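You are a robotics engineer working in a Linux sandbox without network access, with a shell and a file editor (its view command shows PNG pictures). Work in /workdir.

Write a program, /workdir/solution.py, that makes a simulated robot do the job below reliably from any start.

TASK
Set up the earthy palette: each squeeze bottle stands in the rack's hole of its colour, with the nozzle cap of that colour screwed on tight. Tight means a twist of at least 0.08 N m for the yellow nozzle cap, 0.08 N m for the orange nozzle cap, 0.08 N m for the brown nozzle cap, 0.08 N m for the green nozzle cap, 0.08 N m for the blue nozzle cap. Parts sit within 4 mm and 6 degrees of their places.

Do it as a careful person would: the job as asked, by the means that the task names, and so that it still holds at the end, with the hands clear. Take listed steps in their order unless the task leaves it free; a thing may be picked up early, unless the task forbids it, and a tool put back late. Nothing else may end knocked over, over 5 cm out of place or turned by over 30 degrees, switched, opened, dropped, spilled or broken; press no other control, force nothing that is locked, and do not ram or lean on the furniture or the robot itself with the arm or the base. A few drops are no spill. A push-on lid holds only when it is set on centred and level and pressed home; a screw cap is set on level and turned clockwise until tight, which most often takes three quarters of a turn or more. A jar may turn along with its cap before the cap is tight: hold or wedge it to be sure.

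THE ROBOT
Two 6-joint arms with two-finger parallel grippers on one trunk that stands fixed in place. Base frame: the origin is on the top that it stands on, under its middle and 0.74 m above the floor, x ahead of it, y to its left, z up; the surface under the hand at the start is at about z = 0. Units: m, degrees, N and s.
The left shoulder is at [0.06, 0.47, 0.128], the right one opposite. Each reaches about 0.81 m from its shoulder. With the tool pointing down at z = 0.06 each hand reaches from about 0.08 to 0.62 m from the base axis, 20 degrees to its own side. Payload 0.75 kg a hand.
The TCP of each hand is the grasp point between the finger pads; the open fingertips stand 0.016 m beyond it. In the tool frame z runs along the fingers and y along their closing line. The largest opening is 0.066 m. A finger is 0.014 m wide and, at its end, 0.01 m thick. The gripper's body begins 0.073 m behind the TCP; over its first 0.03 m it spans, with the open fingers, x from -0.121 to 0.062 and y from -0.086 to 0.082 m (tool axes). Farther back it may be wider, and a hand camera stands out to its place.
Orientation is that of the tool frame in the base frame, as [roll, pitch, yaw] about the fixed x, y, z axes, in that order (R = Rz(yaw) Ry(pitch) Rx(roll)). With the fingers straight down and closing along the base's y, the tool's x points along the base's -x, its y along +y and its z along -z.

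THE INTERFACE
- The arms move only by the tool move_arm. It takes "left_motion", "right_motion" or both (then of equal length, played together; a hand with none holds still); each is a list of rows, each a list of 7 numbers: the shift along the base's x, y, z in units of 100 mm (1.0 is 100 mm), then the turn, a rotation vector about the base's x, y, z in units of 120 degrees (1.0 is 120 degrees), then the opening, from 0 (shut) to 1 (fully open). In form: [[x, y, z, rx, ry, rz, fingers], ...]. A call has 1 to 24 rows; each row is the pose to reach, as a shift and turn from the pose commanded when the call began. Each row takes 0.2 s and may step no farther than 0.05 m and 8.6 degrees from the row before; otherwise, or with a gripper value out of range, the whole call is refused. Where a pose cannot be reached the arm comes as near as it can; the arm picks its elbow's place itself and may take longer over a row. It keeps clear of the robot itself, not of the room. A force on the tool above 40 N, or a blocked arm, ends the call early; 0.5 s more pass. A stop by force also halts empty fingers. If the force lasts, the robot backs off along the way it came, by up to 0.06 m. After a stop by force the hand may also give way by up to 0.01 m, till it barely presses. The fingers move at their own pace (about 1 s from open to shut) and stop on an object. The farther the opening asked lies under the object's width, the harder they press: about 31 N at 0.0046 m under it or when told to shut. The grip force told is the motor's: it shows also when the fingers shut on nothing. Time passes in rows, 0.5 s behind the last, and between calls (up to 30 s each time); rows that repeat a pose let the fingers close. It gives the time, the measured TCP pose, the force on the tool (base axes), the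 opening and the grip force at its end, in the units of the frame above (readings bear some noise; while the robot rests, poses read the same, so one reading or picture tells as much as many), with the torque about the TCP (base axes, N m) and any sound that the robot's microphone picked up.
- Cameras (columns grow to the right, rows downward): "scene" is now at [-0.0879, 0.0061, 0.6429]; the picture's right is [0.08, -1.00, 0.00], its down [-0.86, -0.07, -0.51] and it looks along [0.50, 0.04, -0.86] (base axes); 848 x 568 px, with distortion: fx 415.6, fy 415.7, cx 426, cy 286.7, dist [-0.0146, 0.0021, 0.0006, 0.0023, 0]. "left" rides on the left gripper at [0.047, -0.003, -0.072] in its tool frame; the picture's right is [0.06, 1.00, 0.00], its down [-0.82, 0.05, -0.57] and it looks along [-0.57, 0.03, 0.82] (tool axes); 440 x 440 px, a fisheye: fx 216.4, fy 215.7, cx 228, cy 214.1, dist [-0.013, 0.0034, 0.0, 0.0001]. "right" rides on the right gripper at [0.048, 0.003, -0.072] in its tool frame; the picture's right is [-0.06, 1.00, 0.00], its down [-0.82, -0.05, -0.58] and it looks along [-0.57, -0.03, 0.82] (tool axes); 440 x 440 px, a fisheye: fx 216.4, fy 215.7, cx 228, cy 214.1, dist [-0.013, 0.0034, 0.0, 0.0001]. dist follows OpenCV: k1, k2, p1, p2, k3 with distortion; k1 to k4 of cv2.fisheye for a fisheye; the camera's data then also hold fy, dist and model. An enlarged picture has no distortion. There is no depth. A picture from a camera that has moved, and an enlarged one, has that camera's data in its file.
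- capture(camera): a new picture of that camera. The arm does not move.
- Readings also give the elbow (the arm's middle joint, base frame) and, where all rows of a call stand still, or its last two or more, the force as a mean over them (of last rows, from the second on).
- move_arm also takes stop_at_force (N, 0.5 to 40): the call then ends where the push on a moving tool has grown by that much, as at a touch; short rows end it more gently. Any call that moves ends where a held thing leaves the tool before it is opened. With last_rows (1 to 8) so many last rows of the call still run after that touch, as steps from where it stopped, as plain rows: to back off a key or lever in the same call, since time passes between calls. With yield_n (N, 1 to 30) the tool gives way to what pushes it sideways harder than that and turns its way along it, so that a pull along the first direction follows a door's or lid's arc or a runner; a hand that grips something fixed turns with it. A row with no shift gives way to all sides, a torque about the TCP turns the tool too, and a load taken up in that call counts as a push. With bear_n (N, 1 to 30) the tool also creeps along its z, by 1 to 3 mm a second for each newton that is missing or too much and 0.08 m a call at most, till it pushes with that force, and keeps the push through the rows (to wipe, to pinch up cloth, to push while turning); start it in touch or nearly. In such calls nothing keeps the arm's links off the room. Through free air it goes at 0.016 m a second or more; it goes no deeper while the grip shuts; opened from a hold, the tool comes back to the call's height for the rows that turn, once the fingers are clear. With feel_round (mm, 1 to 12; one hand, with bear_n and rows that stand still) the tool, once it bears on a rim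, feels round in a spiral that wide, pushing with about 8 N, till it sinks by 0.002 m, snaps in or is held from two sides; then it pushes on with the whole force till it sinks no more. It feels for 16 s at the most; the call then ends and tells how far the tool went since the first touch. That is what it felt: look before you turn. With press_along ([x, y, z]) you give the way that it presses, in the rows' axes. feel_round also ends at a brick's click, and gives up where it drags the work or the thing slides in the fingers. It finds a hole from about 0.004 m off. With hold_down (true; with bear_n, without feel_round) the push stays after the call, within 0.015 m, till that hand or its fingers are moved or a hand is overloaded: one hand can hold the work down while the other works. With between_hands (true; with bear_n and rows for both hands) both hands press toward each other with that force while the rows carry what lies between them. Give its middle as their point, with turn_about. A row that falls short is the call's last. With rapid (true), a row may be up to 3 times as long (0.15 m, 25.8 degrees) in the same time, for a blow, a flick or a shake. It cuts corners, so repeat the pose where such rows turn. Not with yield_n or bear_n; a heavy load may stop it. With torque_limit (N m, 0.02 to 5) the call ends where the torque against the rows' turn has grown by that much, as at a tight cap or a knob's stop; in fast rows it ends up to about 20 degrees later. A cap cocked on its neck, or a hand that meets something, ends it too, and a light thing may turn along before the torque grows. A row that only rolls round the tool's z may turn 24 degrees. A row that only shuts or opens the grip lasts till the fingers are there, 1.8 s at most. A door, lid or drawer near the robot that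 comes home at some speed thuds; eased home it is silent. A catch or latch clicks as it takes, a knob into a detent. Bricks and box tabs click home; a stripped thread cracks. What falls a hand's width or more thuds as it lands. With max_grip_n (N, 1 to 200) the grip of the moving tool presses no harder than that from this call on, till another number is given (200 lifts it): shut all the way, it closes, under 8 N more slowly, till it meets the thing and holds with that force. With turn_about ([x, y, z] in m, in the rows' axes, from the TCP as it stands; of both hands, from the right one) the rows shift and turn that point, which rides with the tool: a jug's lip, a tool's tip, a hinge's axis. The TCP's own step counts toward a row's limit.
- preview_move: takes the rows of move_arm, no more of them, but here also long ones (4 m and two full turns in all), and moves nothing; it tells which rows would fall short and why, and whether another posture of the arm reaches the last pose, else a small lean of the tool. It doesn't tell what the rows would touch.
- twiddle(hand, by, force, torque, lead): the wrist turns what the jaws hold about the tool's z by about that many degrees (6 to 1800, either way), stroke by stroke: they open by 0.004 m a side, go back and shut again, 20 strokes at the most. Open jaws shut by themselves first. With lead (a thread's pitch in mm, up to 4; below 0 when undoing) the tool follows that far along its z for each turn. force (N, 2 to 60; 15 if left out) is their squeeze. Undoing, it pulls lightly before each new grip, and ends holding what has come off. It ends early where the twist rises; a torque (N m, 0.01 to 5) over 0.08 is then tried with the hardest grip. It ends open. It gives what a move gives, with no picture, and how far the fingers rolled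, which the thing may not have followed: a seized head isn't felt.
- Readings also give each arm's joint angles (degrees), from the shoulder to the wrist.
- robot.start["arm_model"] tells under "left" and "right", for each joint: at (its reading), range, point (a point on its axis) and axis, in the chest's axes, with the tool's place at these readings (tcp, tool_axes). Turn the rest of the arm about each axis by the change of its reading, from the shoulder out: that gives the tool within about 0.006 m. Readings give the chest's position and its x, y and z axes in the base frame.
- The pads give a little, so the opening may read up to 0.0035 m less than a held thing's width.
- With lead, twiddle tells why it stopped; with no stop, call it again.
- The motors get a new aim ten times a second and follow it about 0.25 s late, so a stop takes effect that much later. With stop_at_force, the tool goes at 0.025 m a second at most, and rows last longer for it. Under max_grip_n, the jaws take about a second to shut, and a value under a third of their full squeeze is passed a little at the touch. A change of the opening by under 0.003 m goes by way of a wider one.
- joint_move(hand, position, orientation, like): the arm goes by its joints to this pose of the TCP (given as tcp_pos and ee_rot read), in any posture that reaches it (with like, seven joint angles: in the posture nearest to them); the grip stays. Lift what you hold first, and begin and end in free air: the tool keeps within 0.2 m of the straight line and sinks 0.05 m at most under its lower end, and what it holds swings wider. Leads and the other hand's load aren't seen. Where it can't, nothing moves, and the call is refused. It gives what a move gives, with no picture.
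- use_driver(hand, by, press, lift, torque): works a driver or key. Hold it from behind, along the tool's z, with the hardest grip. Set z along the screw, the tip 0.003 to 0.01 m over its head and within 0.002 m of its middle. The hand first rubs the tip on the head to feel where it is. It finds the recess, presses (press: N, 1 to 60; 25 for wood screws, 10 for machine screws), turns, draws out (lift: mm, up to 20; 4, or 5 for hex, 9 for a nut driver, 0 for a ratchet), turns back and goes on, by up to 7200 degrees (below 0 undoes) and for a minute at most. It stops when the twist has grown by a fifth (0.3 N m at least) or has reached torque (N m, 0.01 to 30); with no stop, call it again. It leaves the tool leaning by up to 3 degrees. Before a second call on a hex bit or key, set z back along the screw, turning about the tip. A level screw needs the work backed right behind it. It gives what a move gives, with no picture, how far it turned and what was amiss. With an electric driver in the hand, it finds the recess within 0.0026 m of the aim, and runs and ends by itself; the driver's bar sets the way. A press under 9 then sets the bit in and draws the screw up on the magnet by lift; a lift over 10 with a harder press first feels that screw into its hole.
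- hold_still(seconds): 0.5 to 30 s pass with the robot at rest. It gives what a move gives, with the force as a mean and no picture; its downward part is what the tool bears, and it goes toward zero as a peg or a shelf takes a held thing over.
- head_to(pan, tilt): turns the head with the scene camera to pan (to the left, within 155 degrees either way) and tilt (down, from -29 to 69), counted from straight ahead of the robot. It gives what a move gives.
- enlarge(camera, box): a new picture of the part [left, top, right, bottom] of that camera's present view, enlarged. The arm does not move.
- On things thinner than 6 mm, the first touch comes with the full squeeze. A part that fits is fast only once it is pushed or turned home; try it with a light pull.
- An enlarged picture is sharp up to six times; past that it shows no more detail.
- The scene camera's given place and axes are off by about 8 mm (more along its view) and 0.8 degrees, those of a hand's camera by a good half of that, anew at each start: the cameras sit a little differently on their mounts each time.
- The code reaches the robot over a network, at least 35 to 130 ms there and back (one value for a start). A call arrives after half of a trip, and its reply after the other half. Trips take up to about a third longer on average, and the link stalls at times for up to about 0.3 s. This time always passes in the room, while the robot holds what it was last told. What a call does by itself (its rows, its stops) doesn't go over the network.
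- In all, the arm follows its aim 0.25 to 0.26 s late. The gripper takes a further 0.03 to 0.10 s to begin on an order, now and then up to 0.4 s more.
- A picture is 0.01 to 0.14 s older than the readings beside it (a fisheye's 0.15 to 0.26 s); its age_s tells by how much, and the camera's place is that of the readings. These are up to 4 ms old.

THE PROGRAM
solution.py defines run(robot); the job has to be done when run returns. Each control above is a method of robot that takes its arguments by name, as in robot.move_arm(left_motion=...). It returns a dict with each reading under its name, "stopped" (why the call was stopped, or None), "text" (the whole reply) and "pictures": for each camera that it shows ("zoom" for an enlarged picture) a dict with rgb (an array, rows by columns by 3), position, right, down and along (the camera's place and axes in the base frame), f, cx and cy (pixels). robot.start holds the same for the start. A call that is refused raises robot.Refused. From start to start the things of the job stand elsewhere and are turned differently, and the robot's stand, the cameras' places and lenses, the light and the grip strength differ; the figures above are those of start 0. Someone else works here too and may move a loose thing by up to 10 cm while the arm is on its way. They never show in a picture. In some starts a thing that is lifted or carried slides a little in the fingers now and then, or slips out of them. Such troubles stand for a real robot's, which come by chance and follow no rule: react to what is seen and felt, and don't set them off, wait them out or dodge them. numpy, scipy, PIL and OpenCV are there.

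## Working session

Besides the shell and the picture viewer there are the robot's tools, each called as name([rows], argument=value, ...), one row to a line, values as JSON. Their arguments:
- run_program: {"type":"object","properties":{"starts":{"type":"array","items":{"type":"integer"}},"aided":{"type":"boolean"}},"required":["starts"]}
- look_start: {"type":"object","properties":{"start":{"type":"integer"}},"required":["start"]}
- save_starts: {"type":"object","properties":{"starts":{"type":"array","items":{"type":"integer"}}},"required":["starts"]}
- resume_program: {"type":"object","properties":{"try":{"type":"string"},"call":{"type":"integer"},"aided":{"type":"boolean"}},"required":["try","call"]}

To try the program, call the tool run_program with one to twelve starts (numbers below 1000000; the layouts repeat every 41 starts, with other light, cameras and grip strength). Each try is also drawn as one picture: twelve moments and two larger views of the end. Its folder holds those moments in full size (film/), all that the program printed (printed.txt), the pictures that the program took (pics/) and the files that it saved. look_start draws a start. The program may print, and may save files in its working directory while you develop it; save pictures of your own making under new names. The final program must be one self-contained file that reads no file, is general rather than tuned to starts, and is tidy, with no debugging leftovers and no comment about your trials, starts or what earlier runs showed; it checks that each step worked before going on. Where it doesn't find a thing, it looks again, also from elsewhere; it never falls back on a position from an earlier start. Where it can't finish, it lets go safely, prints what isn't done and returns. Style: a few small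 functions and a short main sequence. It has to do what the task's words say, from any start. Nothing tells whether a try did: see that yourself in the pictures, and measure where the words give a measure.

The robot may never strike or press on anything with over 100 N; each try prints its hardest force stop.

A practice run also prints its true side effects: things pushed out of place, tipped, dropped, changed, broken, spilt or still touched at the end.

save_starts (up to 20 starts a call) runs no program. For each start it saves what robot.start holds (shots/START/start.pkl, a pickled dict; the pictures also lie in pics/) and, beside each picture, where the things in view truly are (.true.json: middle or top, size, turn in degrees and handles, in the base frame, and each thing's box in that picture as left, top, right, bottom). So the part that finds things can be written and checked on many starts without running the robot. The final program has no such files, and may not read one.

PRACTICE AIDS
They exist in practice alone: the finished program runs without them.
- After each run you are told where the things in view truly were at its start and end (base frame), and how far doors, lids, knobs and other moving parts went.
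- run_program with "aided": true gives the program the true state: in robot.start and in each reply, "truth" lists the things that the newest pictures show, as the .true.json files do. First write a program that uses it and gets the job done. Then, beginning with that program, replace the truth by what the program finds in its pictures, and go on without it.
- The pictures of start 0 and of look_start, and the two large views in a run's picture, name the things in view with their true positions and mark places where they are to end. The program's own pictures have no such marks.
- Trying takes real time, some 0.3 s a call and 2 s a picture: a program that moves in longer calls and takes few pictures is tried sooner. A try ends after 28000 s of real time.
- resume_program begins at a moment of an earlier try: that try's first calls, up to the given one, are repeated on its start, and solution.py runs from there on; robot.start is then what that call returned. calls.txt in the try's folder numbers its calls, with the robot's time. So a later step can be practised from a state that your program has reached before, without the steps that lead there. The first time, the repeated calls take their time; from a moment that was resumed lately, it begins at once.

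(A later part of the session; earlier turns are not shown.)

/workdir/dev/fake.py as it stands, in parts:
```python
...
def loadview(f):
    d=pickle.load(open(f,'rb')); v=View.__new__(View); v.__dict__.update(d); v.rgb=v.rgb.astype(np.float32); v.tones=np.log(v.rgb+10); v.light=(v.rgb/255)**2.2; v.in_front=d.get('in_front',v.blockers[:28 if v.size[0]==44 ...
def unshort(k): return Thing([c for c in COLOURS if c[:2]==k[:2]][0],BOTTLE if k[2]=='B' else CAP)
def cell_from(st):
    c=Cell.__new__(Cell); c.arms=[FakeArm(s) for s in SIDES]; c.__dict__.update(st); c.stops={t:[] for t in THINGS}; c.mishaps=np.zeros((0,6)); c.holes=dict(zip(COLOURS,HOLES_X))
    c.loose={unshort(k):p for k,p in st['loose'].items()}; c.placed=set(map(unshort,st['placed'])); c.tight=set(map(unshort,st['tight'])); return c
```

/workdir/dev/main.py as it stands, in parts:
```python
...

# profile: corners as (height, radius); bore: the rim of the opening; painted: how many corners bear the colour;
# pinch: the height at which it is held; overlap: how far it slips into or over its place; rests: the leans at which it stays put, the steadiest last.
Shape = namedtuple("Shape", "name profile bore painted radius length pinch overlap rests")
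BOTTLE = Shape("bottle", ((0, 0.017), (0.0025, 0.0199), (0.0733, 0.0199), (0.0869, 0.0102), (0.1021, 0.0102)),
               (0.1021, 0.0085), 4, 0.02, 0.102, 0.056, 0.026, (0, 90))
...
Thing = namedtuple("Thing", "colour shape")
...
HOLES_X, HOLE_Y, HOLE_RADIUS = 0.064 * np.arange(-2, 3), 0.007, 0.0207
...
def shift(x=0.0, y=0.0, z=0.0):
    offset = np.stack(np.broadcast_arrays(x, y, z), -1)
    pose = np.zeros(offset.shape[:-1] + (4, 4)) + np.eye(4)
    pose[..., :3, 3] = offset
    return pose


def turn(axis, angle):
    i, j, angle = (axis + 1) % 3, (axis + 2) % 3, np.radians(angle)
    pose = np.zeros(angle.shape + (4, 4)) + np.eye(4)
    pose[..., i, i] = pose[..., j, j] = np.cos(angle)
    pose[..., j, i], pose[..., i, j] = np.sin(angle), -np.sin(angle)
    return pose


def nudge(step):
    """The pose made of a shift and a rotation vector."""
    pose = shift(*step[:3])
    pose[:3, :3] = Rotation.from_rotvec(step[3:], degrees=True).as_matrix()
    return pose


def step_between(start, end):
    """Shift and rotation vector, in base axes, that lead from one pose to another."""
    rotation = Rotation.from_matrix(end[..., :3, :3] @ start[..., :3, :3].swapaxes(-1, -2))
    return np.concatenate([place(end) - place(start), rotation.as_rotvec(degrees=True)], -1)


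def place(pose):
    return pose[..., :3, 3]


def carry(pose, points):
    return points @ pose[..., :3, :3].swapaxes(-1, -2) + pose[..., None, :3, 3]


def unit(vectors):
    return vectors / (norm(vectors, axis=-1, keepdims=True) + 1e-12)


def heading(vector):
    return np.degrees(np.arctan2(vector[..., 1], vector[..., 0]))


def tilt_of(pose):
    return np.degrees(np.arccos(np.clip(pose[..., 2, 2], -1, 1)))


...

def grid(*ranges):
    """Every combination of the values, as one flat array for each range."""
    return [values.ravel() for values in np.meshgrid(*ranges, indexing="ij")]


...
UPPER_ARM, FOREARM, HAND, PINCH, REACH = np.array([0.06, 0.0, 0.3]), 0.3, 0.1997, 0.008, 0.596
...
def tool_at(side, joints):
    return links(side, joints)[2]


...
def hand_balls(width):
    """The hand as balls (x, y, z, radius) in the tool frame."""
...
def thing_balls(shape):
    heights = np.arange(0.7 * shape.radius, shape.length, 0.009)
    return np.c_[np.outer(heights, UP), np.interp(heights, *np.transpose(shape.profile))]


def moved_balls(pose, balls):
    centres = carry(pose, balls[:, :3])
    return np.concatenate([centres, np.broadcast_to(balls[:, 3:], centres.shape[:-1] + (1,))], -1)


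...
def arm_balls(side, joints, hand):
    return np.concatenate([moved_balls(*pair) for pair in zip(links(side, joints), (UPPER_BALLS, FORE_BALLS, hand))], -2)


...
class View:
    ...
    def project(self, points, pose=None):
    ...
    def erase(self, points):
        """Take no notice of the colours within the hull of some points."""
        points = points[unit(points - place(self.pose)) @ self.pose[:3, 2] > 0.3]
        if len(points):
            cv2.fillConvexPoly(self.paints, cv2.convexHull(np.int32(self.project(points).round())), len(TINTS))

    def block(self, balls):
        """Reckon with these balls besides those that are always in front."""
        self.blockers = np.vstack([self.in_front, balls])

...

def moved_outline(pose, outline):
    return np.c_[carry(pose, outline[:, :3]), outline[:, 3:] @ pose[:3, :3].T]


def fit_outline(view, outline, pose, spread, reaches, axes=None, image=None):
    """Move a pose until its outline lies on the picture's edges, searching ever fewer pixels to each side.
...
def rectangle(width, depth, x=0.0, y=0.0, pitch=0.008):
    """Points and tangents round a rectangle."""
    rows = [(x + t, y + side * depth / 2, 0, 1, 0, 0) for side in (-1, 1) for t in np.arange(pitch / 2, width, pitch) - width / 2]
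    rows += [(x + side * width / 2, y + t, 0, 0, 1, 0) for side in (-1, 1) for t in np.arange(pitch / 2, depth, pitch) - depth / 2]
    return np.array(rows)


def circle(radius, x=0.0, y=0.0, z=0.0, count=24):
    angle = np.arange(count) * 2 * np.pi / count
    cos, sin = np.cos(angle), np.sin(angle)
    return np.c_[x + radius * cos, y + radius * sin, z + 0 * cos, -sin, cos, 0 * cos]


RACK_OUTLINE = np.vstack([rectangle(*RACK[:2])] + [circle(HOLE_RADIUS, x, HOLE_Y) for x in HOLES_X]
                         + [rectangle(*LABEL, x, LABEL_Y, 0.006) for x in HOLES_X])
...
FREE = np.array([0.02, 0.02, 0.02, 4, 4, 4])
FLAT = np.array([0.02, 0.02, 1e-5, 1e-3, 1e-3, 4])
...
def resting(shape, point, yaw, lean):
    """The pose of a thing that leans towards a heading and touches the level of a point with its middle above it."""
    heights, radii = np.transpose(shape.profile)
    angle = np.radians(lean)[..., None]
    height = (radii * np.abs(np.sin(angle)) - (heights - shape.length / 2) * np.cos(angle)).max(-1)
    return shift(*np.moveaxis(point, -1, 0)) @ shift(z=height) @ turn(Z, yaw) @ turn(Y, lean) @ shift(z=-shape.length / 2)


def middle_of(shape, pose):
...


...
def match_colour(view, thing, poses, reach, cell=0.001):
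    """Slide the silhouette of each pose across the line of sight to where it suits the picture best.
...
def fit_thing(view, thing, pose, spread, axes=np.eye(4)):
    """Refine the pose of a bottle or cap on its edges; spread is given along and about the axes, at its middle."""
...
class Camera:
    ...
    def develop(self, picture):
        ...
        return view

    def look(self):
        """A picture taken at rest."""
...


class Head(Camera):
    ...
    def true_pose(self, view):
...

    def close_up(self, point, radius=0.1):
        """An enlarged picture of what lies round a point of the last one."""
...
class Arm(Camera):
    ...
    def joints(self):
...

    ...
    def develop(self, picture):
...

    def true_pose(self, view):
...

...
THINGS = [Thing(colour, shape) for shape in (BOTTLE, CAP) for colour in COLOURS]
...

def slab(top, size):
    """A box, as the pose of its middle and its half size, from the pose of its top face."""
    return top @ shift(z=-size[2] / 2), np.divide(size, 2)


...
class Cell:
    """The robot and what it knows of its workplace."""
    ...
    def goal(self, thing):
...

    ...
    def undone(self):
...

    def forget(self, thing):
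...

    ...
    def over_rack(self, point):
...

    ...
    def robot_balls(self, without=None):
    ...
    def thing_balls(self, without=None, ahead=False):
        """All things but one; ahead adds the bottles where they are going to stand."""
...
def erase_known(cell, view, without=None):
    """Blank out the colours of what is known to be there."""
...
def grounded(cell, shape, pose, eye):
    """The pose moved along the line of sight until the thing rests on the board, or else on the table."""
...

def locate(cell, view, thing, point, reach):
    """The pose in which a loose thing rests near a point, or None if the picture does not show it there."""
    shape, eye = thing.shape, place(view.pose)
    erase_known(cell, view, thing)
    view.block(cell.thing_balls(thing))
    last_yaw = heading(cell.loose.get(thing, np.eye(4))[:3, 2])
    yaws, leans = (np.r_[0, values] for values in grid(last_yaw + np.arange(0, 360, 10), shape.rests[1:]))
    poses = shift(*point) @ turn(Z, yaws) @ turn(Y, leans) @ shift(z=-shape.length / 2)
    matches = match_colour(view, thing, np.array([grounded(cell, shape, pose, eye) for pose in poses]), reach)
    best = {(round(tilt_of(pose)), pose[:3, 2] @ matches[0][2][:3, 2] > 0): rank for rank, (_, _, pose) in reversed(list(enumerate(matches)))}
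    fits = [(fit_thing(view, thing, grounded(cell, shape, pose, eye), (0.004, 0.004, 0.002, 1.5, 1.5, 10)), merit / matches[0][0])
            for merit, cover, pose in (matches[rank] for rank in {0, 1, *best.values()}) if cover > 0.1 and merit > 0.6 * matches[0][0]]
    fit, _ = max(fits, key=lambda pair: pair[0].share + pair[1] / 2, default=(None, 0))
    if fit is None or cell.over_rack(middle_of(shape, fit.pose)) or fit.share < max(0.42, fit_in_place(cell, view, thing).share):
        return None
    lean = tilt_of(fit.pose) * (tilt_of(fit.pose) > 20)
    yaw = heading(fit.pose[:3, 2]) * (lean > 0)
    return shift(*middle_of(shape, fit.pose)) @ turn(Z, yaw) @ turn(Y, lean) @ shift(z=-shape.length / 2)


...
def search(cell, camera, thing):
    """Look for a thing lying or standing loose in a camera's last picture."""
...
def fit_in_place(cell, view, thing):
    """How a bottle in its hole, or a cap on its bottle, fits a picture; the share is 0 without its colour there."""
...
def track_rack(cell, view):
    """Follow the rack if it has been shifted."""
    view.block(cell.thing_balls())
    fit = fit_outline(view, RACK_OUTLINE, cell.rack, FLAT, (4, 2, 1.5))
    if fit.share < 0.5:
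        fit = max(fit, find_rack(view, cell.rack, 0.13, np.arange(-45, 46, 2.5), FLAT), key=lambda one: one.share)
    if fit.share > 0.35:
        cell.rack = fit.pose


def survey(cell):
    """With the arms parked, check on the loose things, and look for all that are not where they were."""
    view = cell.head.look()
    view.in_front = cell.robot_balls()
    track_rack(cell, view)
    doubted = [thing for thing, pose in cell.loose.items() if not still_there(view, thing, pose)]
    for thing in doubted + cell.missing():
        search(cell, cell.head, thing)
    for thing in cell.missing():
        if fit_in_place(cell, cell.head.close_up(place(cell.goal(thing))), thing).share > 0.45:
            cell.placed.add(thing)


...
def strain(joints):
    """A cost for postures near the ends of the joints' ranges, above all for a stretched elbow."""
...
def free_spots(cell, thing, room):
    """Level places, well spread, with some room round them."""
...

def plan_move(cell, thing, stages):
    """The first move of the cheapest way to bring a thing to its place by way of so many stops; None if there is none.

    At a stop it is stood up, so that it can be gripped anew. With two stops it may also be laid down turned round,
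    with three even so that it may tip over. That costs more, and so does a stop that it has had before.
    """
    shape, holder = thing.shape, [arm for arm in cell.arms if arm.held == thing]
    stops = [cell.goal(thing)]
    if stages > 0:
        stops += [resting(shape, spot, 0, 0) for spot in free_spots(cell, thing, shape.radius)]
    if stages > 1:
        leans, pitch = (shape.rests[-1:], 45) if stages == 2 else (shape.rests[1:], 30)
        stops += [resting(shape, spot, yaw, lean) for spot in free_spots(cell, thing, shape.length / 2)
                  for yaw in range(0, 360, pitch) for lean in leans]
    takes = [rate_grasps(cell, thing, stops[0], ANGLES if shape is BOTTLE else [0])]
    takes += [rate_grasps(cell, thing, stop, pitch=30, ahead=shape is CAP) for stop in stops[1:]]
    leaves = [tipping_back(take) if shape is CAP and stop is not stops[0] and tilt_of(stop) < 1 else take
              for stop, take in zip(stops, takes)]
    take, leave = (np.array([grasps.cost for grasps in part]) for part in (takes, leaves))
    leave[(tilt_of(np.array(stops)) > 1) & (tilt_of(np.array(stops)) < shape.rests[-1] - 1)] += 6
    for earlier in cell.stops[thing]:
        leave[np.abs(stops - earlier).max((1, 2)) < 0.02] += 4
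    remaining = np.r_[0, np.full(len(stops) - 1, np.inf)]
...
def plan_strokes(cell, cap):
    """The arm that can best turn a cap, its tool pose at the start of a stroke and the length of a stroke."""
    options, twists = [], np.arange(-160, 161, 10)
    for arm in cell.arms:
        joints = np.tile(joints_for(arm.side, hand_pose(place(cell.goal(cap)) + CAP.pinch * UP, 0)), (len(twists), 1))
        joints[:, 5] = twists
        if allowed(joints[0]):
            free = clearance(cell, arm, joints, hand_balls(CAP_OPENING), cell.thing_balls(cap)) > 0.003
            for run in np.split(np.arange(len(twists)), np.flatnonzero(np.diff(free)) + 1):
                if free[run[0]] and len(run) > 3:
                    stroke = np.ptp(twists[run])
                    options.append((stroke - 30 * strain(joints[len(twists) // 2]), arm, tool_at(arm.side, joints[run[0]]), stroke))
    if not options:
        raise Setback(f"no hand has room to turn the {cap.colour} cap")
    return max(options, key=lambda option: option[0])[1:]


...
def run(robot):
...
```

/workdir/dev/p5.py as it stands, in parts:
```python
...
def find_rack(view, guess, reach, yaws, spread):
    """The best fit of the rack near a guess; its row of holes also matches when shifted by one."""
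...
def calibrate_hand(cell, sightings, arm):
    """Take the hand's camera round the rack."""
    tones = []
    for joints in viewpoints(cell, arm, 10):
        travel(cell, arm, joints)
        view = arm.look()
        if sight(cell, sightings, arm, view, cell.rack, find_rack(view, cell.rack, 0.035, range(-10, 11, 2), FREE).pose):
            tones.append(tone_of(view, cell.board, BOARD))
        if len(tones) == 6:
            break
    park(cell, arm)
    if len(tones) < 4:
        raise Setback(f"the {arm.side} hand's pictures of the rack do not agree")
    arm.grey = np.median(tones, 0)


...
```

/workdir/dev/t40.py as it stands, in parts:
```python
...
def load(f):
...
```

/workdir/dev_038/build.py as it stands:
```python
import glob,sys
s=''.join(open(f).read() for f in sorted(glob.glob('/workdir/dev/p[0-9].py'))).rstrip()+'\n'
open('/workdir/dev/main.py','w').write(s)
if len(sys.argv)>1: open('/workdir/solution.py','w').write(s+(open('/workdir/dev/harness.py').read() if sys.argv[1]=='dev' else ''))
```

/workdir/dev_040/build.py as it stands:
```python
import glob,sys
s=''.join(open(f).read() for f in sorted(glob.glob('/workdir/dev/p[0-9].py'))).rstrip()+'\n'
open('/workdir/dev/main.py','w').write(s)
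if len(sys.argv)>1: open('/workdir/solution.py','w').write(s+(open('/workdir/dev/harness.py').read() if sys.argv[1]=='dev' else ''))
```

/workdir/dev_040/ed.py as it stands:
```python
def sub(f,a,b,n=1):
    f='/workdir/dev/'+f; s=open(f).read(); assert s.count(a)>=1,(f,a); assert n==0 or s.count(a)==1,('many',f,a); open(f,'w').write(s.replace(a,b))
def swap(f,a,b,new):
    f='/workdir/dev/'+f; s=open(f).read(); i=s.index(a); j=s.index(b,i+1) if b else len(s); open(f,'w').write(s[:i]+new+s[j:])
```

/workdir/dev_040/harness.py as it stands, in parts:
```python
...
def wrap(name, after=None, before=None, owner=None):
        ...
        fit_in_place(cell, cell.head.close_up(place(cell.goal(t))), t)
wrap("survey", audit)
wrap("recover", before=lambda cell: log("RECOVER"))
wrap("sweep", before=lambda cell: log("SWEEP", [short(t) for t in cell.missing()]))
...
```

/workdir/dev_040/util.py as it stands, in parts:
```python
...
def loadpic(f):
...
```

```bash
cd /workdir/dev; python - <<'EOF'
from ed import *
sub('p5.py','find_rack(view, cell.rack, 0.035, range(-10, 11, 2), FREE)','find_rack(view, cell.rack, 0.04, range(-12, 13, 2), FREE)')
EOF
python build.py
cat > t53.py <<'EOF'
import glob,re,sys,numpy as np
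for d in sorted(sum([glob.glob('/workdir/runs/%s_*'%r) for r in sys.argv[1:]],[])):
    prev=None; back=[]; fwd=[]; small=[]
    for l in open(d+'/trace.txt'):
        m=re.search(r' ([lr]) (\d+) \[.*?\] q \[(.*?)\] F \[(.*?)\] T \[(.*?)\] w ([\d.]+)',l)
        q=np.array(m[3].split(),float); T=float(m[5].split(',')[2]); w=float(m[6])
        if prev is not None and prev[0]==m[1] and np.abs(q-prev[1])[:5].max()<1.5:
            dq=q[5]-prev[1][5]
            if dq<-100 and w>35: back.append(T)
            if dq>100 and w<32: fwd.append(T)
            if 10<dq<25 and w<32: small.append(T)
        prev=m[1],q
    print(d[14:],'free air back %.3f sd %.3f (%d)'%(np.mean(back),np.std(back),len(back)),'running %.3f sd %.3f'%(np.mean(fwd),np.std(fwd)),'end %.3f'%np.mean(small))
EOF
python t53.py 046 044
```

```text
044_start131 free air back -0.003 sd 0.042 (4) running 0.080 sd 0.017 end 0.230
044_start411 free air back -0.015 sd 0.043 (6) running 0.027 sd 0.017 end 0.216
044_start412 free air back nan sd nan (0) running nan sd nan end nan
044_start415 free air back -0.020 sd 0.022 (4) running 0.055 sd 0.011 end 0.180
044_start417 free air back 0.005 sd 0.024 (6) running 0.040 sd 0.040 end 0.177
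044_start419 free air back 0.003 sd 0.039 (6) running 0.065 sd 0.048 end 0.194
044_start422 free air back 0.002 sd 0.019 (6) running 0.025 sd 0.016 end 0.158
044_start425 free air back -0.035 sd 0.044 (6) running 0.025 sd 0.033 end 0.197
044_start426 free air back 0.007 sd 0.008 (4) running -0.033 sd 0.008 end 0.155
044_start433 free air back -0.005 sd 0.010 (6) running 0.035 sd 0.039 end 0.158
044_start439 free air back 0.020 sd 0.037 (4) running 0.048 sd 0.037 end 0.210
046_start454 free air back -0.018 sd 0.023 (4) running 0.028 sd 0.029 end 0.193
046_start456 free air back 0.012 sd 0.045 (4) running -0.013 sd 0.022 end 0.157
046_start458 free air back -0.008 sd 0.023 (6) running 0.027 sd 0.018 end 0.165
046_start462 free air back 0.010 sd 0.016 (6) running 0.042 sd 0.025 end 0.204
046_start464 free air back -0.010 sd 0.010 (4) running 0.050 sd 0.029 end 0.165
046_start465 free air back nan sd nan (0) running nan sd nan end nan
046_start468 free air back -0.008 sd 0.020 (6) running 0.030 sd 0.024 end 0.147
046_start471 free air back -0.010 sd 0.022 (6) running 0.005 sd 0.017 end 0.162
046_start473 free air back -0.005 sd 0.029 (6) running -0.003 sd 0.017 end 0.163
046_start477 free air back -0.010 sd 0.020 (2) running 0.040 sd 0.000 end 0.175
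numpy/_core/fromnumeric.py:3860: RuntimeWarning: Mean of empty slice.
  return _methods._mean(a, axis=axis, dtype=dtype,
numpy/_core/_methods.py:144: RuntimeWarning: invalid value encountered in scalar divide
  ret = ret.dtype.type(ret / rcount)
numpy/_core/_methods.py:222: RuntimeWarning: Degrees of freedom <= 0 for slice
  ret = _var(a, axis=axis, dtype=dtype, out=out, ddof=ddof,
numpy/_core/_methods.py:180: RuntimeWarning: invalid value encountered in divide
  arrmean = um.true_divide(arrmean, div, out=arrmean,
numpy/_core/_methods.py:214: RuntimeWarning: invalid value encountered in scalar divide
  ret = ret.dtype.type(ret / rcount)
```

```bash
cd /workdir/dev; cat > t54.py <<'EOF'
from fake import *
import sys,re
R=[]
for d in sorted(sum([glob.glob('/workdir/runs/%s_*'%r) for r in sys.argv[1:]],[])):
    log=open(d+'/log.txt').read()
    if log.count('TIGHT ')<5: continue
    m=re.search(r'cal scene \[(.*?)\] \[(.*?)\]',log); h=Head(None); h.errors=np.array(m[1].split(),float)*[1e-3,1e-3,1e-3,1,1,1]; h.grey=np.array(m[2].split(),float)
    v=h.develop(loadpic(sorted(glob.glob(d+'/pics/*_scene.png'))[-1][:-4]))
    c=cell_from(pickle.load(open(sorted(glob.glob(d+'/v*.pkl'))[-1],'rb'))['cell']); c.placed=set(THINGS); c.tight=set(THINGS[5:]); c.loose={}
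    track_rack(c,v)
    for t in THINGS:
        _,cover,match=match_colour(v,t,c.goal(t)[None],0.015)[0]
        R.append((t.shape.name,cover,norm(place(match)-place(c.goal(t)))*1000,d[14:],t.colour))
for k in ('bottle','cap'):
    Q=[r for r in R if r[0]==k]; print(k,len(Q),'fail',sum(r[1]<=.25 or r[2]>=6 for r in Q))
    for r in sorted(Q,key=lambda r:r[1])[:5]+sorted(Q,key=lambda r:-r[2])[:5]: print('  %.2f %.1f %s %s'%r[1:])
EOF
OMP_NUM_THREADS=1 python t54.py 040 041 042 043 044 046
```

```text
bottle 290 fail 289
  0.36 14.0 042_start96 brown
  0.39 14.0 042_start88 brown
  0.40 15.0 040_start55 brown
  0.41 12.0 041_start82 brown
  0.41 11.0 043_start86 brown
  0.65 15.1 041_start62 blue
  0.62 15.0 043_start101 blue
  0.63 15.0 044_start439 blue
  0.60 15.0 042_start88 blue
  0.77 15.0 042_start93 blue
cap 290 fail 42
  0.82 1.0 042_start88 brown
  0.85 3.2 042_start96 brown
  0.86 13.2 046_start456 orange
  0.86 2.2 041_start51 brown
  0.87 2.0 043_start222 yellow
  1.00 15.1 042_start90 yellow
  0.96 14.3 042_start90 brown
  0.98 14.3 044_start422 orange
  0.99 14.3 044_start417 orange
  0.98 14.3 041_start62 yellow
```

```bash
cd /workdir/dev; python - <<'EOF'
import glob,re,pickle,numpy as np
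R=[]
for d in sorted(glob.glob('/workdir/runs/04[0-6]_*')):
    prev=''
    for l in open(d+'/log.txt'):
        m=re.search(r'in place (\w+) ([\d.]+) (v\d+)',l)
        if m: R.append((float(m[2]),m[1],'hand' if 'TIGHTEN' in prev else 'head',d[14:],m[3],prev[5:30].strip()))
        prev=l
for k in 'BC':
  for cam in ('head','hand'):
    Q=sorted(r for r in R if r[1][2]==k and r[2]==cam)
    if Q: print(k,cam,len(Q),np.percentile([r[0] for r in Q],[1,5,50])); [print('  ',*r) for r in Q[:7]]
EOF
```

```text
B head 302 [0.59 0.61 0.65]
   0.57 orB head 042_start106 v030 sink True [ 0.5 -1.2
   0.57 yeB head 041_start54 v028 sink True [0.1 0.5 0.7
   0.58 brB head 042_start96 v029 sink True [ 0.1 -0.2
   0.59 grB head 041_start67 v029 sink True [ 0.5 -0.3
   0.59 grB head 042_start104 v037 sink True [-0.1  0.1
   0.59 grB head 044_start426 v026 sink True [-0.3 -0.
   0.59 orB head 042_start88 v031 sink True [ 0.1  0.2 -
C head 296 [0.739 0.78  0.87 ]
   0.17 grC head 044_start419 v022 locate brC [-1.1  1.4 -
   0.19 grC head 040_start50 v023 locate brC [-2.1  1.8 -
   0.72 yeC head 040_start46 v050 sink True [ 0.4 -0.5
   0.74 orC head 040_start45 v049 sink True [ 0.1  0.4 -
   0.74 yeC head 041_start66 v044 find_rack 0.94 [1.  2.4
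   0.74 yeC head 041_start82 v057 sink True [ 0.1 -0.8 -
   0.76 grC head 040_start43 v059 sink True [ 0.3 -0.6
C hand 293 [0.4292 0.58   0.72  ]
   0.38 yeC hand 042_start126 v048 TIGHTEN yeC rel 168.0
   0.39 yeC hand 040_start42 v055 TIGHTEN yeC rel 199.0
   0.42 yeC hand 046_start471 v065 TIGHTEN yeC rel 144.0
   0.43 yeC hand 041_start82 v058 TIGHTEN yeC rel 170.0
   0.44 yeC hand 040_start53 v059 TIGHTEN yeC rel 233.0
   0.5 yeC hand 044_start417 v060 TIGHTEN yeC rel 82.0
   0.51 yeC hand 042_start102 v058 TIGHTEN yeC rel 157.0
```

```bash
cd /workdir/dev; cat > e14.py <<'EOF'
from ed import *
sub('p6.py','''def survey(cell):
    """With the arms parked, check on the loose things, and look for all that are not where they were."""
    view = cell.head.look()
    view.in_front = cell.robot_balls()
    track_rack(cell, view)
''','''def seen_in_place(cell, thing):
    return fit_in_place(cell, cell.head.close_up(place(cell.goal(thing))), thing).share > 0.45


def survey(cell):
    """With the arms parked, check on the loose things, or on the finished palette, and look for all that are amiss."""
    view = cell.head.look()
    view.in_front = cell.robot_balls()
    track_rack(cell, view)
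    for cap in [cap for cap in cell.tight if not cell.undone() and not seen_in_place(cell, cap)]:
        cell.forget(cap)
        cell.forget(Thing(cap.colour, BOTTLE))
''')
sub('p6.py','''        if fit_in_place(cell, cell.head.close_up(place(cell.goal(thing))), thing).share > 0.45:
            cell.placed.add(thing)''','''        if seen_in_place(cell, thing):
            cell.placed.add(thing)''')
sub('harness.py','wrap("survey", audit)\n','')
EOF
python e14.py; python build.py dev; python - <<'EOF'
import ast,re,collections
s=open('main.py').read(); t=ast.parse(s)
used=collections.Counter(re.findall(r'[A-Za-z_]\w*',s))
for n in ast.walk(t):
    if isinstance(n,(ast.FunctionDef,ast.ClassDef)) and used[n.name]<2: print('unused def',n.name)
    if isinstance(n,ast.Name) and isinstance(n.ctx,ast.Store) and used[n.id]<2: print('unused name',n.id)
    if isinstance(n,ast.alias) and used[n.asname or n.name]<2: print('unused import',n.name)
    if isinstance(n,ast.Attribute) and isinstance(n.ctx,ast.Store) and used[n.attr]<2: print('unused attr',n.attr)
    if isinstance(n,ast.FunctionDef):
        st={x.id for x in ast.walk(n) if isinstance(x,ast.Name) and isinstance(x.ctx,ast.Store)}|{a.arg for a in n.args.args}
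        ld={x.id for x in ast.walk(n) if isinstance(x,ast.Name) and isinstance(x.ctx,ast.Load)}
        if st-ld-{'_','self'}: print('unused local',n.name,st-ld-{'_','self'})
        if n.end_lineno-n.lineno>22: print('long',n.name,n.end_lineno-n.lineno)
print([ (i+1,len(l)) for i,l in enumerate(s.split('\n')) if len(l)>130], len(s.split('\n')))
EOF
grep -n "\.lens" main.py
```

```text
unused def lean_of
long rate_grasps 24
long plan_move 32
[(25, 150), (331, 131), (668, 135), (731, 133), (736, 138), (870, 131), (889, 142), (891, 136), (924, 131), (1355, 132)] 1492
234:        self.fisheye, self.lens = picture.get("model") == "fisheye", picture.get("dist", np.zeros(4))
244:            flat = unit(flat) * angle * np.polyval([*self.lens[::-1], 1], angle ** 2)
246:            skew = np.array([self.lens[3], self.lens[2]])
247:            flat = flat * (np.polyval([self.lens[1], self.lens[0], 1], square) + 2 * (flat @ skew)[..., None]) + square * skew
549:        self.lens = inv(self.tool) @ View(robot.start["pictures"][side]).pose
804:    seen, joints = carry(inv(tools @ arm.lens), corners(slab(cell.rack, RACK))), joints_for(arm.side, tools)
805:    merit = unit(seen)[..., 2].mean(1) + unit(place(tools @ arm.lens) - place(cell.rack))[:, 2] / 2
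```

```bash
cd /workdir/dev; grep -l lean_of *.py | tr '\n' ' '; awk 'length>126 {print FILENAME":"FNR": "$0}' p[1-9].py
```

```text
main.py p1.py p1.py:25: # pinch: the height at which it is held; overlap: how far it slips into or over its place; rests: the leans at which it stays put, the steadiest last.
p1.py:159:     least, given = np.arccos(np.clip([(REACH ** 2 - far ** 2 - HAND ** 2) / (2 * far * HAND), (unit(out) * back).sum(-1)], -1, 1))
p2.py:114:             return ((view.project(carry(axes @ nudge(trial * spread) @ start, shown[:, :3])) - pixels) * normals).sum(1)[found]
p2.py:124:     rows = [(x + t, y + side * depth / 2, 0, 1, 0, 0) for side in (-1, 1) for t in np.arange(pitch / 2, width, pitch) - width / 2]
p2.py:125:     rows += [(x + side * width / 2, y + t, 0, 0, 1, 0) for side in (-1, 1) for t in np.arange(pitch / 2, depth, pitch) - depth / 2]
p5.py:6: BASE_BALLS = np.array([(0, 0, 0, 0.045)] + [(*point[:3], radius) for ring, z, radius in ((0.066, -0.07, 0.042), (0.085, -0.128, 0.018))
p5.py:69:         return np.vstack(balls + [arm_balls(arm.side, arm.joints, hand_balls(arm.width)) for arm in self.arms if arm is not without])
p5.py:74:         return np.vstack([moved_balls(pose, thing_balls(thing.shape)) for thing, pose in things if thing != without] + [np.zeros((0, 4))])
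p5.py:87:     fits = [fit_outline(view, RACK_OUTLINE, start @ shift(x), spread, (6, 4, 2, 1.5)) for x in HOLES_X[np.abs(HOLES_X) < reach]]
p5.py:130:         gaps = np.array([inv(fit.pose) @ view.pose @ inv(camera.true_pose(view)) @ cell.rack for camera, view, fit in sightings])
p5.py:155:     fit = max((fit_outline(view, RACK_OUTLINE, guess, FREE, (10, 6, 4, 2, 1.5)) for guess in guesses), key=lambda one: one.share)
p6.py:11:             view.erase(carry(pose, np.vstack([circle(radius + 0.003, z=height)[:, :3] for height, radius in thing.shape.profile])))
p6.py:30:     best = {(round(tilt_of(pose)), pose[:3, 2] @ matches[0][2][:3, 2] > 0): rank for rank, (_, _, pose) in reversed(list(enumerate(matches)))}
p6.py:31:     fits = [(fit_thing(view, thing, grounded(cell, shape, pose, eye), (0.004, 0.004, 0.002, 1.5, 1.5, 10)), merit / matches[0][0])
p6.py:32:             for merit, cover, pose in (matches[rank] for rank in {0, 1, *best.values()}) if cover > 0.1 and merit > 0.6 * matches[0][0]]
p6.py:34:     if fit is None or cell.over_rack(middle_of(shape, fit.pose)) or fit.share < max(0.42, fit_in_place(cell, view, thing).share):
p6.py:65:         pose = locate(cell, camera.close_up(point) if camera is cell.head else camera.view, thing, point, 0.7 * thing.shape.length)
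p7.py:12:     Everything but the fingers counts as 12 mm thicker. Heights over table and board are known so well that they count fourfold.
p7.py:96:             costs = 1 + (np.maximum(0.011 - gaps, 0) / 0.004) ** 2 + (tilts[usable] / 45) ** 2 + strain(joints[:, usable]).max(0)
p8.py:75:     guesses = [*(shift(z=np.array([0, -0.004, 0.004, -0.008])) @ tool @ arm.hold), match_colour(view, thing, swings, 0.012)[0][2]]
p8.py:182:                     options.append((stroke - 30 * strain(joints[len(twists) // 2]), arm, tool_at(arm.side, joints[run[0]]), stroke))
```

```bash
cd /workdir/dev; cp main.py main_old.py; mkdir -p ../dev_046; cp p[1-9].py harness.py ../dev_046/; cat > e15.py <<'EOF'
from ed import *
swap('p1.py','def lean_of','def grid','')
swap('p1.py','# profile: corners','Shape = ','''# profile: corners as (height, radius); bore: the rim of the opening; painted: how many corners bear the colour;
# pinch: the height at which it is held; overlap: how far it slips into or over its place;
# rests: the leans at which it stays put, the steadiest last.
''')
sub('p1.py','''    least, given = np.arccos(np.clip([(REACH ** 2 - far ** 2 - HAND ** 2) / (2 * far * HAND), (unit(out) * back).sum(-1)], -1, 1))
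''','''    least = np.arccos(np.clip((REACH ** 2 - far ** 2 - HAND ** 2) / (2 * far * HAND), -1, 1))
    given = np.arccos(np.clip((unit(out) * back).sum(-1), -1, 1))
''')
sub('p2.py','''            return ((view.project(carry(axes @ nudge(trial * spread) @ start, shown[:, :3])) - pixels) * normals).sum(1)[found]
''','''            points = carry(axes @ nudge(trial * spread) @ start, shown[:, :3])
            return ((view.project(points) - pixels) * normals).sum(1)[found]
''')
swap('p2.py','    rows = [(x + t, y + side','    return np.array(rows)','''    along, across = (np.arange(pitch / 2, length, pitch) - length / 2 for length in (width, depth))
    rows = [(x + t, y + side * depth / 2, 0, 1, 0, 0) for side in (-1, 1) for t in along]
    rows += [(x + side * width / 2, y + t, 0, 0, 1, 0) for side in (-1, 1) for t in across]
''')
swap('p5.py','BASE_BALLS =','\n\ndef slab','''BASE_RINGS = ((0.066, -0.07, 0.042), (0.085, -0.128, 0.018))  # radius, height over the shoulder, size of the balls
BASE_BALLS = np.array([(0, 0, 0, 0.045)]
                      + [(*point[:3], size) for radius, z, size in BASE_RINGS for point in circle(radius, z=z, count=12)])
''')
sub('p5.py','''        return np.vstack(balls + [arm_balls(arm.side, arm.joints, hand_balls(arm.width)) for arm in self.arms if arm is not without])
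''','''        balls += [arm_balls(arm.side, arm.joints, hand_balls(arm.width)) for arm in self.arms if arm is not without]
        return np.vstack(balls)
''')
sub('p5.py','''        return np.vstack([moved_balls(pose, thing_balls(thing.shape)) for thing, pose in things if thing != without] + [np.zeros((0, 4))])
''','''        balls = [moved_balls(pose, thing_balls(thing.shape)) for thing, pose in things if thing != without]
        return np.vstack(balls + [np.zeros((0, 4))])
''')
sub('p2.py','''def moved_outline(''','''def best_of(fits):
    return max(fits, key=lambda fit: fit.share)


def moved_outline(''')
sub('p5.py','''    fits = [fit_outline(view, RACK_OUTLINE, start @ shift(x), spread, (6, 4, 2, 1.5)) for x in HOLES_X[np.abs(HOLES_X) < reach]]
    return max(fits, key=lambda fit: fit.share)
''','''    starts = start @ shift(HOLES_X[np.abs(HOLES_X) < reach])
    return best_of(fit_outline(view, RACK_OUTLINE, pose, spread, (6, 4, 2, 1.5)) for pose in starts)
''')
sub('p5.py','''        gaps = np.array([inv(fit.pose) @ view.pose @ inv(camera.true_pose(view)) @ cell.rack for camera, view, fit in sightings])
        gaps = np.array([fit.weight for _, _, fit in sightings]) @ step_between(np.eye(4), gaps)[..., None]
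''','''        gaps = np.array([inv(fit.pose) @ view.pose @ inv(camera.true_pose(view)) for camera, view, fit in sightings])
        gaps = np.array([fit.weight for _, _, fit in sightings]) @ step_between(np.eye(4), gaps @ cell.rack)[..., None]
''')
sub('p5.py','max((fit_outline(view, RACK_OUTLINE, guess, FREE, (10, 6, 4, 2, 1.5)) for guess in guesses), key=lambda one: one.share)','best_of(fit_outline(view, RACK_OUTLINE, guess, FREE, (10, 6, 4, 2, 1.5)) for guess in guesses)')
sub('p6.py','max(fit, find_rack(view, cell.rack, 0.13, np.arange(-45, 46, 2.5), FLAT), key=lambda one: one.share)','best_of([fit, find_rack(view, cell.rack, 0.13, np.arange(-45, 46, 2.5), FLAT)])')
sub('p6.py','''            view.erase(carry(pose, np.vstack([circle(radius + 0.003, z=height)[:, :3] for height, radius in thing.shape.profile])))
''','''            rims = [circle(radius + 0.003, z=height)[:, :3] for height, radius in thing.shape.profile]
            view.erase(carry(pose, np.vstack(rims)))
''')
swap('p6.py','def locate(','    lean = tilt_of(fit.pose)','''def likely_rests(cell, view, thing, point, reach):
    """The ways to rest near a point that suit a picture's colours best, each with its merit as a share of the best."""
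    shape, eye, last_yaw = thing.shape, place(view.pose), heading(cell.loose.get(thing, np.eye(4))[:3, 2])
    yaws, leans = (np.r_[0, values] for values in grid(last_yaw + np.arange(0, 360, 10), shape.rests[1:]))
    poses = shift(*point) @ turn(Z, yaws) @ turn(Y, leans) @ shift(z=-shape.length / 2)
    matches = match_colour(view, thing, np.array([grounded(cell, shape, pose, eye) for pose in poses]), reach)
    (most, _, favourite), kinds = matches[0], set()
    for rank, (merit, cover, pose) in enumerate(matches):
        kind = round(tilt_of(pose)), pose[:3, 2] @ favourite[:3, 2] > 0
        if (rank < 2 or kind not in kinds) and cover > 0.1 and merit > 0.6 * most:
            yield grounded(cell, shape, pose, eye), merit / most
        kinds.add(kind)


def locate(cell, view, thing, point, reach):
    """The pose in which a loose thing rests near a point, or None if the picture does not show it there."""
    shape = thing.shape
    erase_known(cell, view, thing)
    view.block(cell.thing_balls(thing))
    fits = [(fit_thing(view, thing, pose, (0.004, 0.004, 0.002, 1.5, 1.5, 10)), merit)
            for pose, merit in likely_rests(cell, view, thing, point, reach)]
    fit, _ = max(fits, key=lambda pair: pair[0].share + pair[1] / 2, default=(None, 0))
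    if fit is None or cell.over_rack(middle_of(shape, fit.pose)):
        return None
    if fit.share < max(0.42, fit_in_place(cell, view, thing).share):
        return None
''')
sub('p6.py','''        pose = locate(cell, camera.close_up(point) if camera is cell.head else camera.view, thing, point, 0.7 * thing.shape.length)
''','''        view = camera.close_up(point) if camera is cell.head else camera.view
        pose = locate(cell, view, thing, point, 0.7 * thing.shape.length)
''')
sub('p7.py','''    Everything but the fingers counts as 12 mm thicker. Heights over table and board are known so well that they count fourfold.
''','''    Everything but the fingers counts as 12 mm thicker. Heights over table and board are known so well
    that they count fourfold.
''')
sub('p7.py','''            costs = 1 + (np.maximum(0.011 - gaps, 0) / 0.004) ** 2 + (tilts[usable] / 45) ** 2 + strain(joints[:, usable]).max(0)
            costs += 3 * slopes[usable] + 3 * (cdist(joints[1, usable], cell.mishaps, "chebyshev") < 14).sum(1)
''','''            costs = 1 + (np.maximum(0.011 - gaps, 0) / 0.004) ** 2 + (tilts[usable] / 45) ** 2 + 3 * slopes[usable]
            costs += strain(joints[:, usable]).max(0) + 3 * (cdist(joints[1, usable], cell.mishaps, "chebyshev") < 14).sum(1)
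''')
swap('p7.py','def plan_move(','    takes = [rate','''def stops_for(cell, thing, stages):
    """A thing's place, then the poses in which it may be put down to be gripped anew on a way with so many stops.

    With one stop it is stood up. With two it may also be laid down turned round, with three even so that it may tip over.
    """
    shape, stops = thing.shape, [cell.goal(thing)]
    if stages > 0:
        stops += [resting(shape, spot, 0, 0) for spot in free_spots(cell, thing, shape.radius)]
    if stages > 1:
        leans, pitch = (shape.rests[-1:], 45) if stages == 2 else (shape.rests[1:], 30)
        stops += [resting(shape, spot, yaw, lean) for spot in free_spots(cell, thing, shape.length / 2)
                  for yaw in range(0, 360, pitch) for lean in leans]
    return stops


def plan_move(cell, thing, stages):
    """The first move of the cheapest way to bring a thing to its place by way of so many stops; None if there is none.

    A stop at which it may tip over costs more, and so does one that it has had before.
    """
    shape, stops, holder = thing.shape, stops_for(cell, thing, stages), [arm for arm in cell.arms if arm.held == thing]
''')
sub('p8.py','''    guesses = [*(shift(z=np.array([0, -0.004, 0.004, -0.008])) @ tool @ arm.hold), match_colour(view, thing, swings, 0.012)[0][2]]
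''','''    slides = shift(z=np.array([0, -0.004, 0.004, -0.008])) @ tool @ arm.hold
    guesses = [*slides, match_colour(view, thing, swings, 0.012)[0][2]]
''')
sub('p8.py','''                    stroke = np.ptp(twists[run])
                    options.append((stroke - 30 * strain(joints[len(twists) // 2]), arm, tool_at(arm.side, joints[run[0]]), stroke))
''','''                    room, tool = np.ptp(twists[run]), tool_at(arm.side, joints[run[0]])
                    options.append((room - 30 * strain(joints[len(twists) // 2]), arm, tool, room))
''')
EOF
python e15.py; python build.py dev; awk 'length>126 {print FILENAME":"FNR": "$0}' p[1-9].py
cat > t55.py <<'EOF'
from fake import *
import main_old as old, sys, re
def conv(c,mod):
    d=mod.Cell.__new__(mod.Cell); d.__dict__.update(c.__dict__)
    m=lambda t: mod.Thing(t.colour,mod.BOTTLE if t.shape.name=='bottle' else mod.CAP)
    d.loose={m(t):p for t,p in c.loose.items()}; d.placed=set(map(m,c.placed)); d.tight=set(map(m,c.tight)); d.stops={m(t):[] for t in c.stops}
    return d,m
d='/workdir/runs/046_start465'; n=0
for l in open(d+'/log.txt'):
    f=re.search(r'v\d\d\d',l)
    if ' locate ' in l:
        out=[]
        for mod in (main,old):
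            v=loadview(d+'/'+f[0]+'.pkl'); v.__class__=mod.View; c,m=conv(cell_from(v.cell),mod); t=m(unshort(v.what))
            out.append(mod.locate(c,v,t,v.point,v.reach))
            if n in (10,14,17): 
                mv=mod.plan_move(c,t,0) or mod.plan_move(c,t,1); out.append(mv.cost*np.ones((4,4)))
        h=len(out)//2; print(n,v.what,[float(np.abs(a-b).max()) for a,b in zip(out[:h],out[h:])]); n+=1
        if n>18: break
EOF
OMP_NUM_THREADS=1 python t55.py;  OMP_NUM_THREADS=1 python t52.py 046_start454 | tail -3
```

```text
0 yeB [0.0]
1 orB [0.0]
2 brB [0.0]
3 grB [0.0]
4 blB [0.0]
5 yeC [0.0]
6 orC [0.0]
7 brC [0.0]
8 grC [0.0]
9 blC [0.0]
10 orB [0.0, 0.0]
11 brB [0.0]
12 grB [0.0]
13 yeB [0.0]
14 blB [0.0, 0.0]
15 orC [0.0]
16 yeC [0.0]
17 yeC [0.0, 0.0]
18 grC [0.0]
038_left True 0.92 0.92 [ 0.87 -0.88  0.59 -0.25  0.26 -0.13] [ 0.4   0.12 -0.28 -4.32 -2.06  6.68 -2.61 -2.33  1.75  0.35 -0.23  0.42] 2.0s
042_left True 0.95 0.95 [-0.23  0.32  0.3   0.13  0.31 -0.11] [ 0.44  0.04 -0.24 -4.33 -2.09  6.73 -3.14 -2.22  2.24  0.36 -0.15  0.42] 2.6s
[0.53 1.22 1.04 1.66 1.94 1.76 0.94 0.94 2.22 2.51 1.72]
```

```bash
cd /workdir; tail -3 solution.py
```

```text
        log(traceback.format_exc())
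        print("CRASH", traceback.format_exc().strip().split("\n")[-1][:100])
    log("END real %.0f cpu %.0f calls %d" % (time.time() - H["t0"], time.process_time(), H["calls"]))
```

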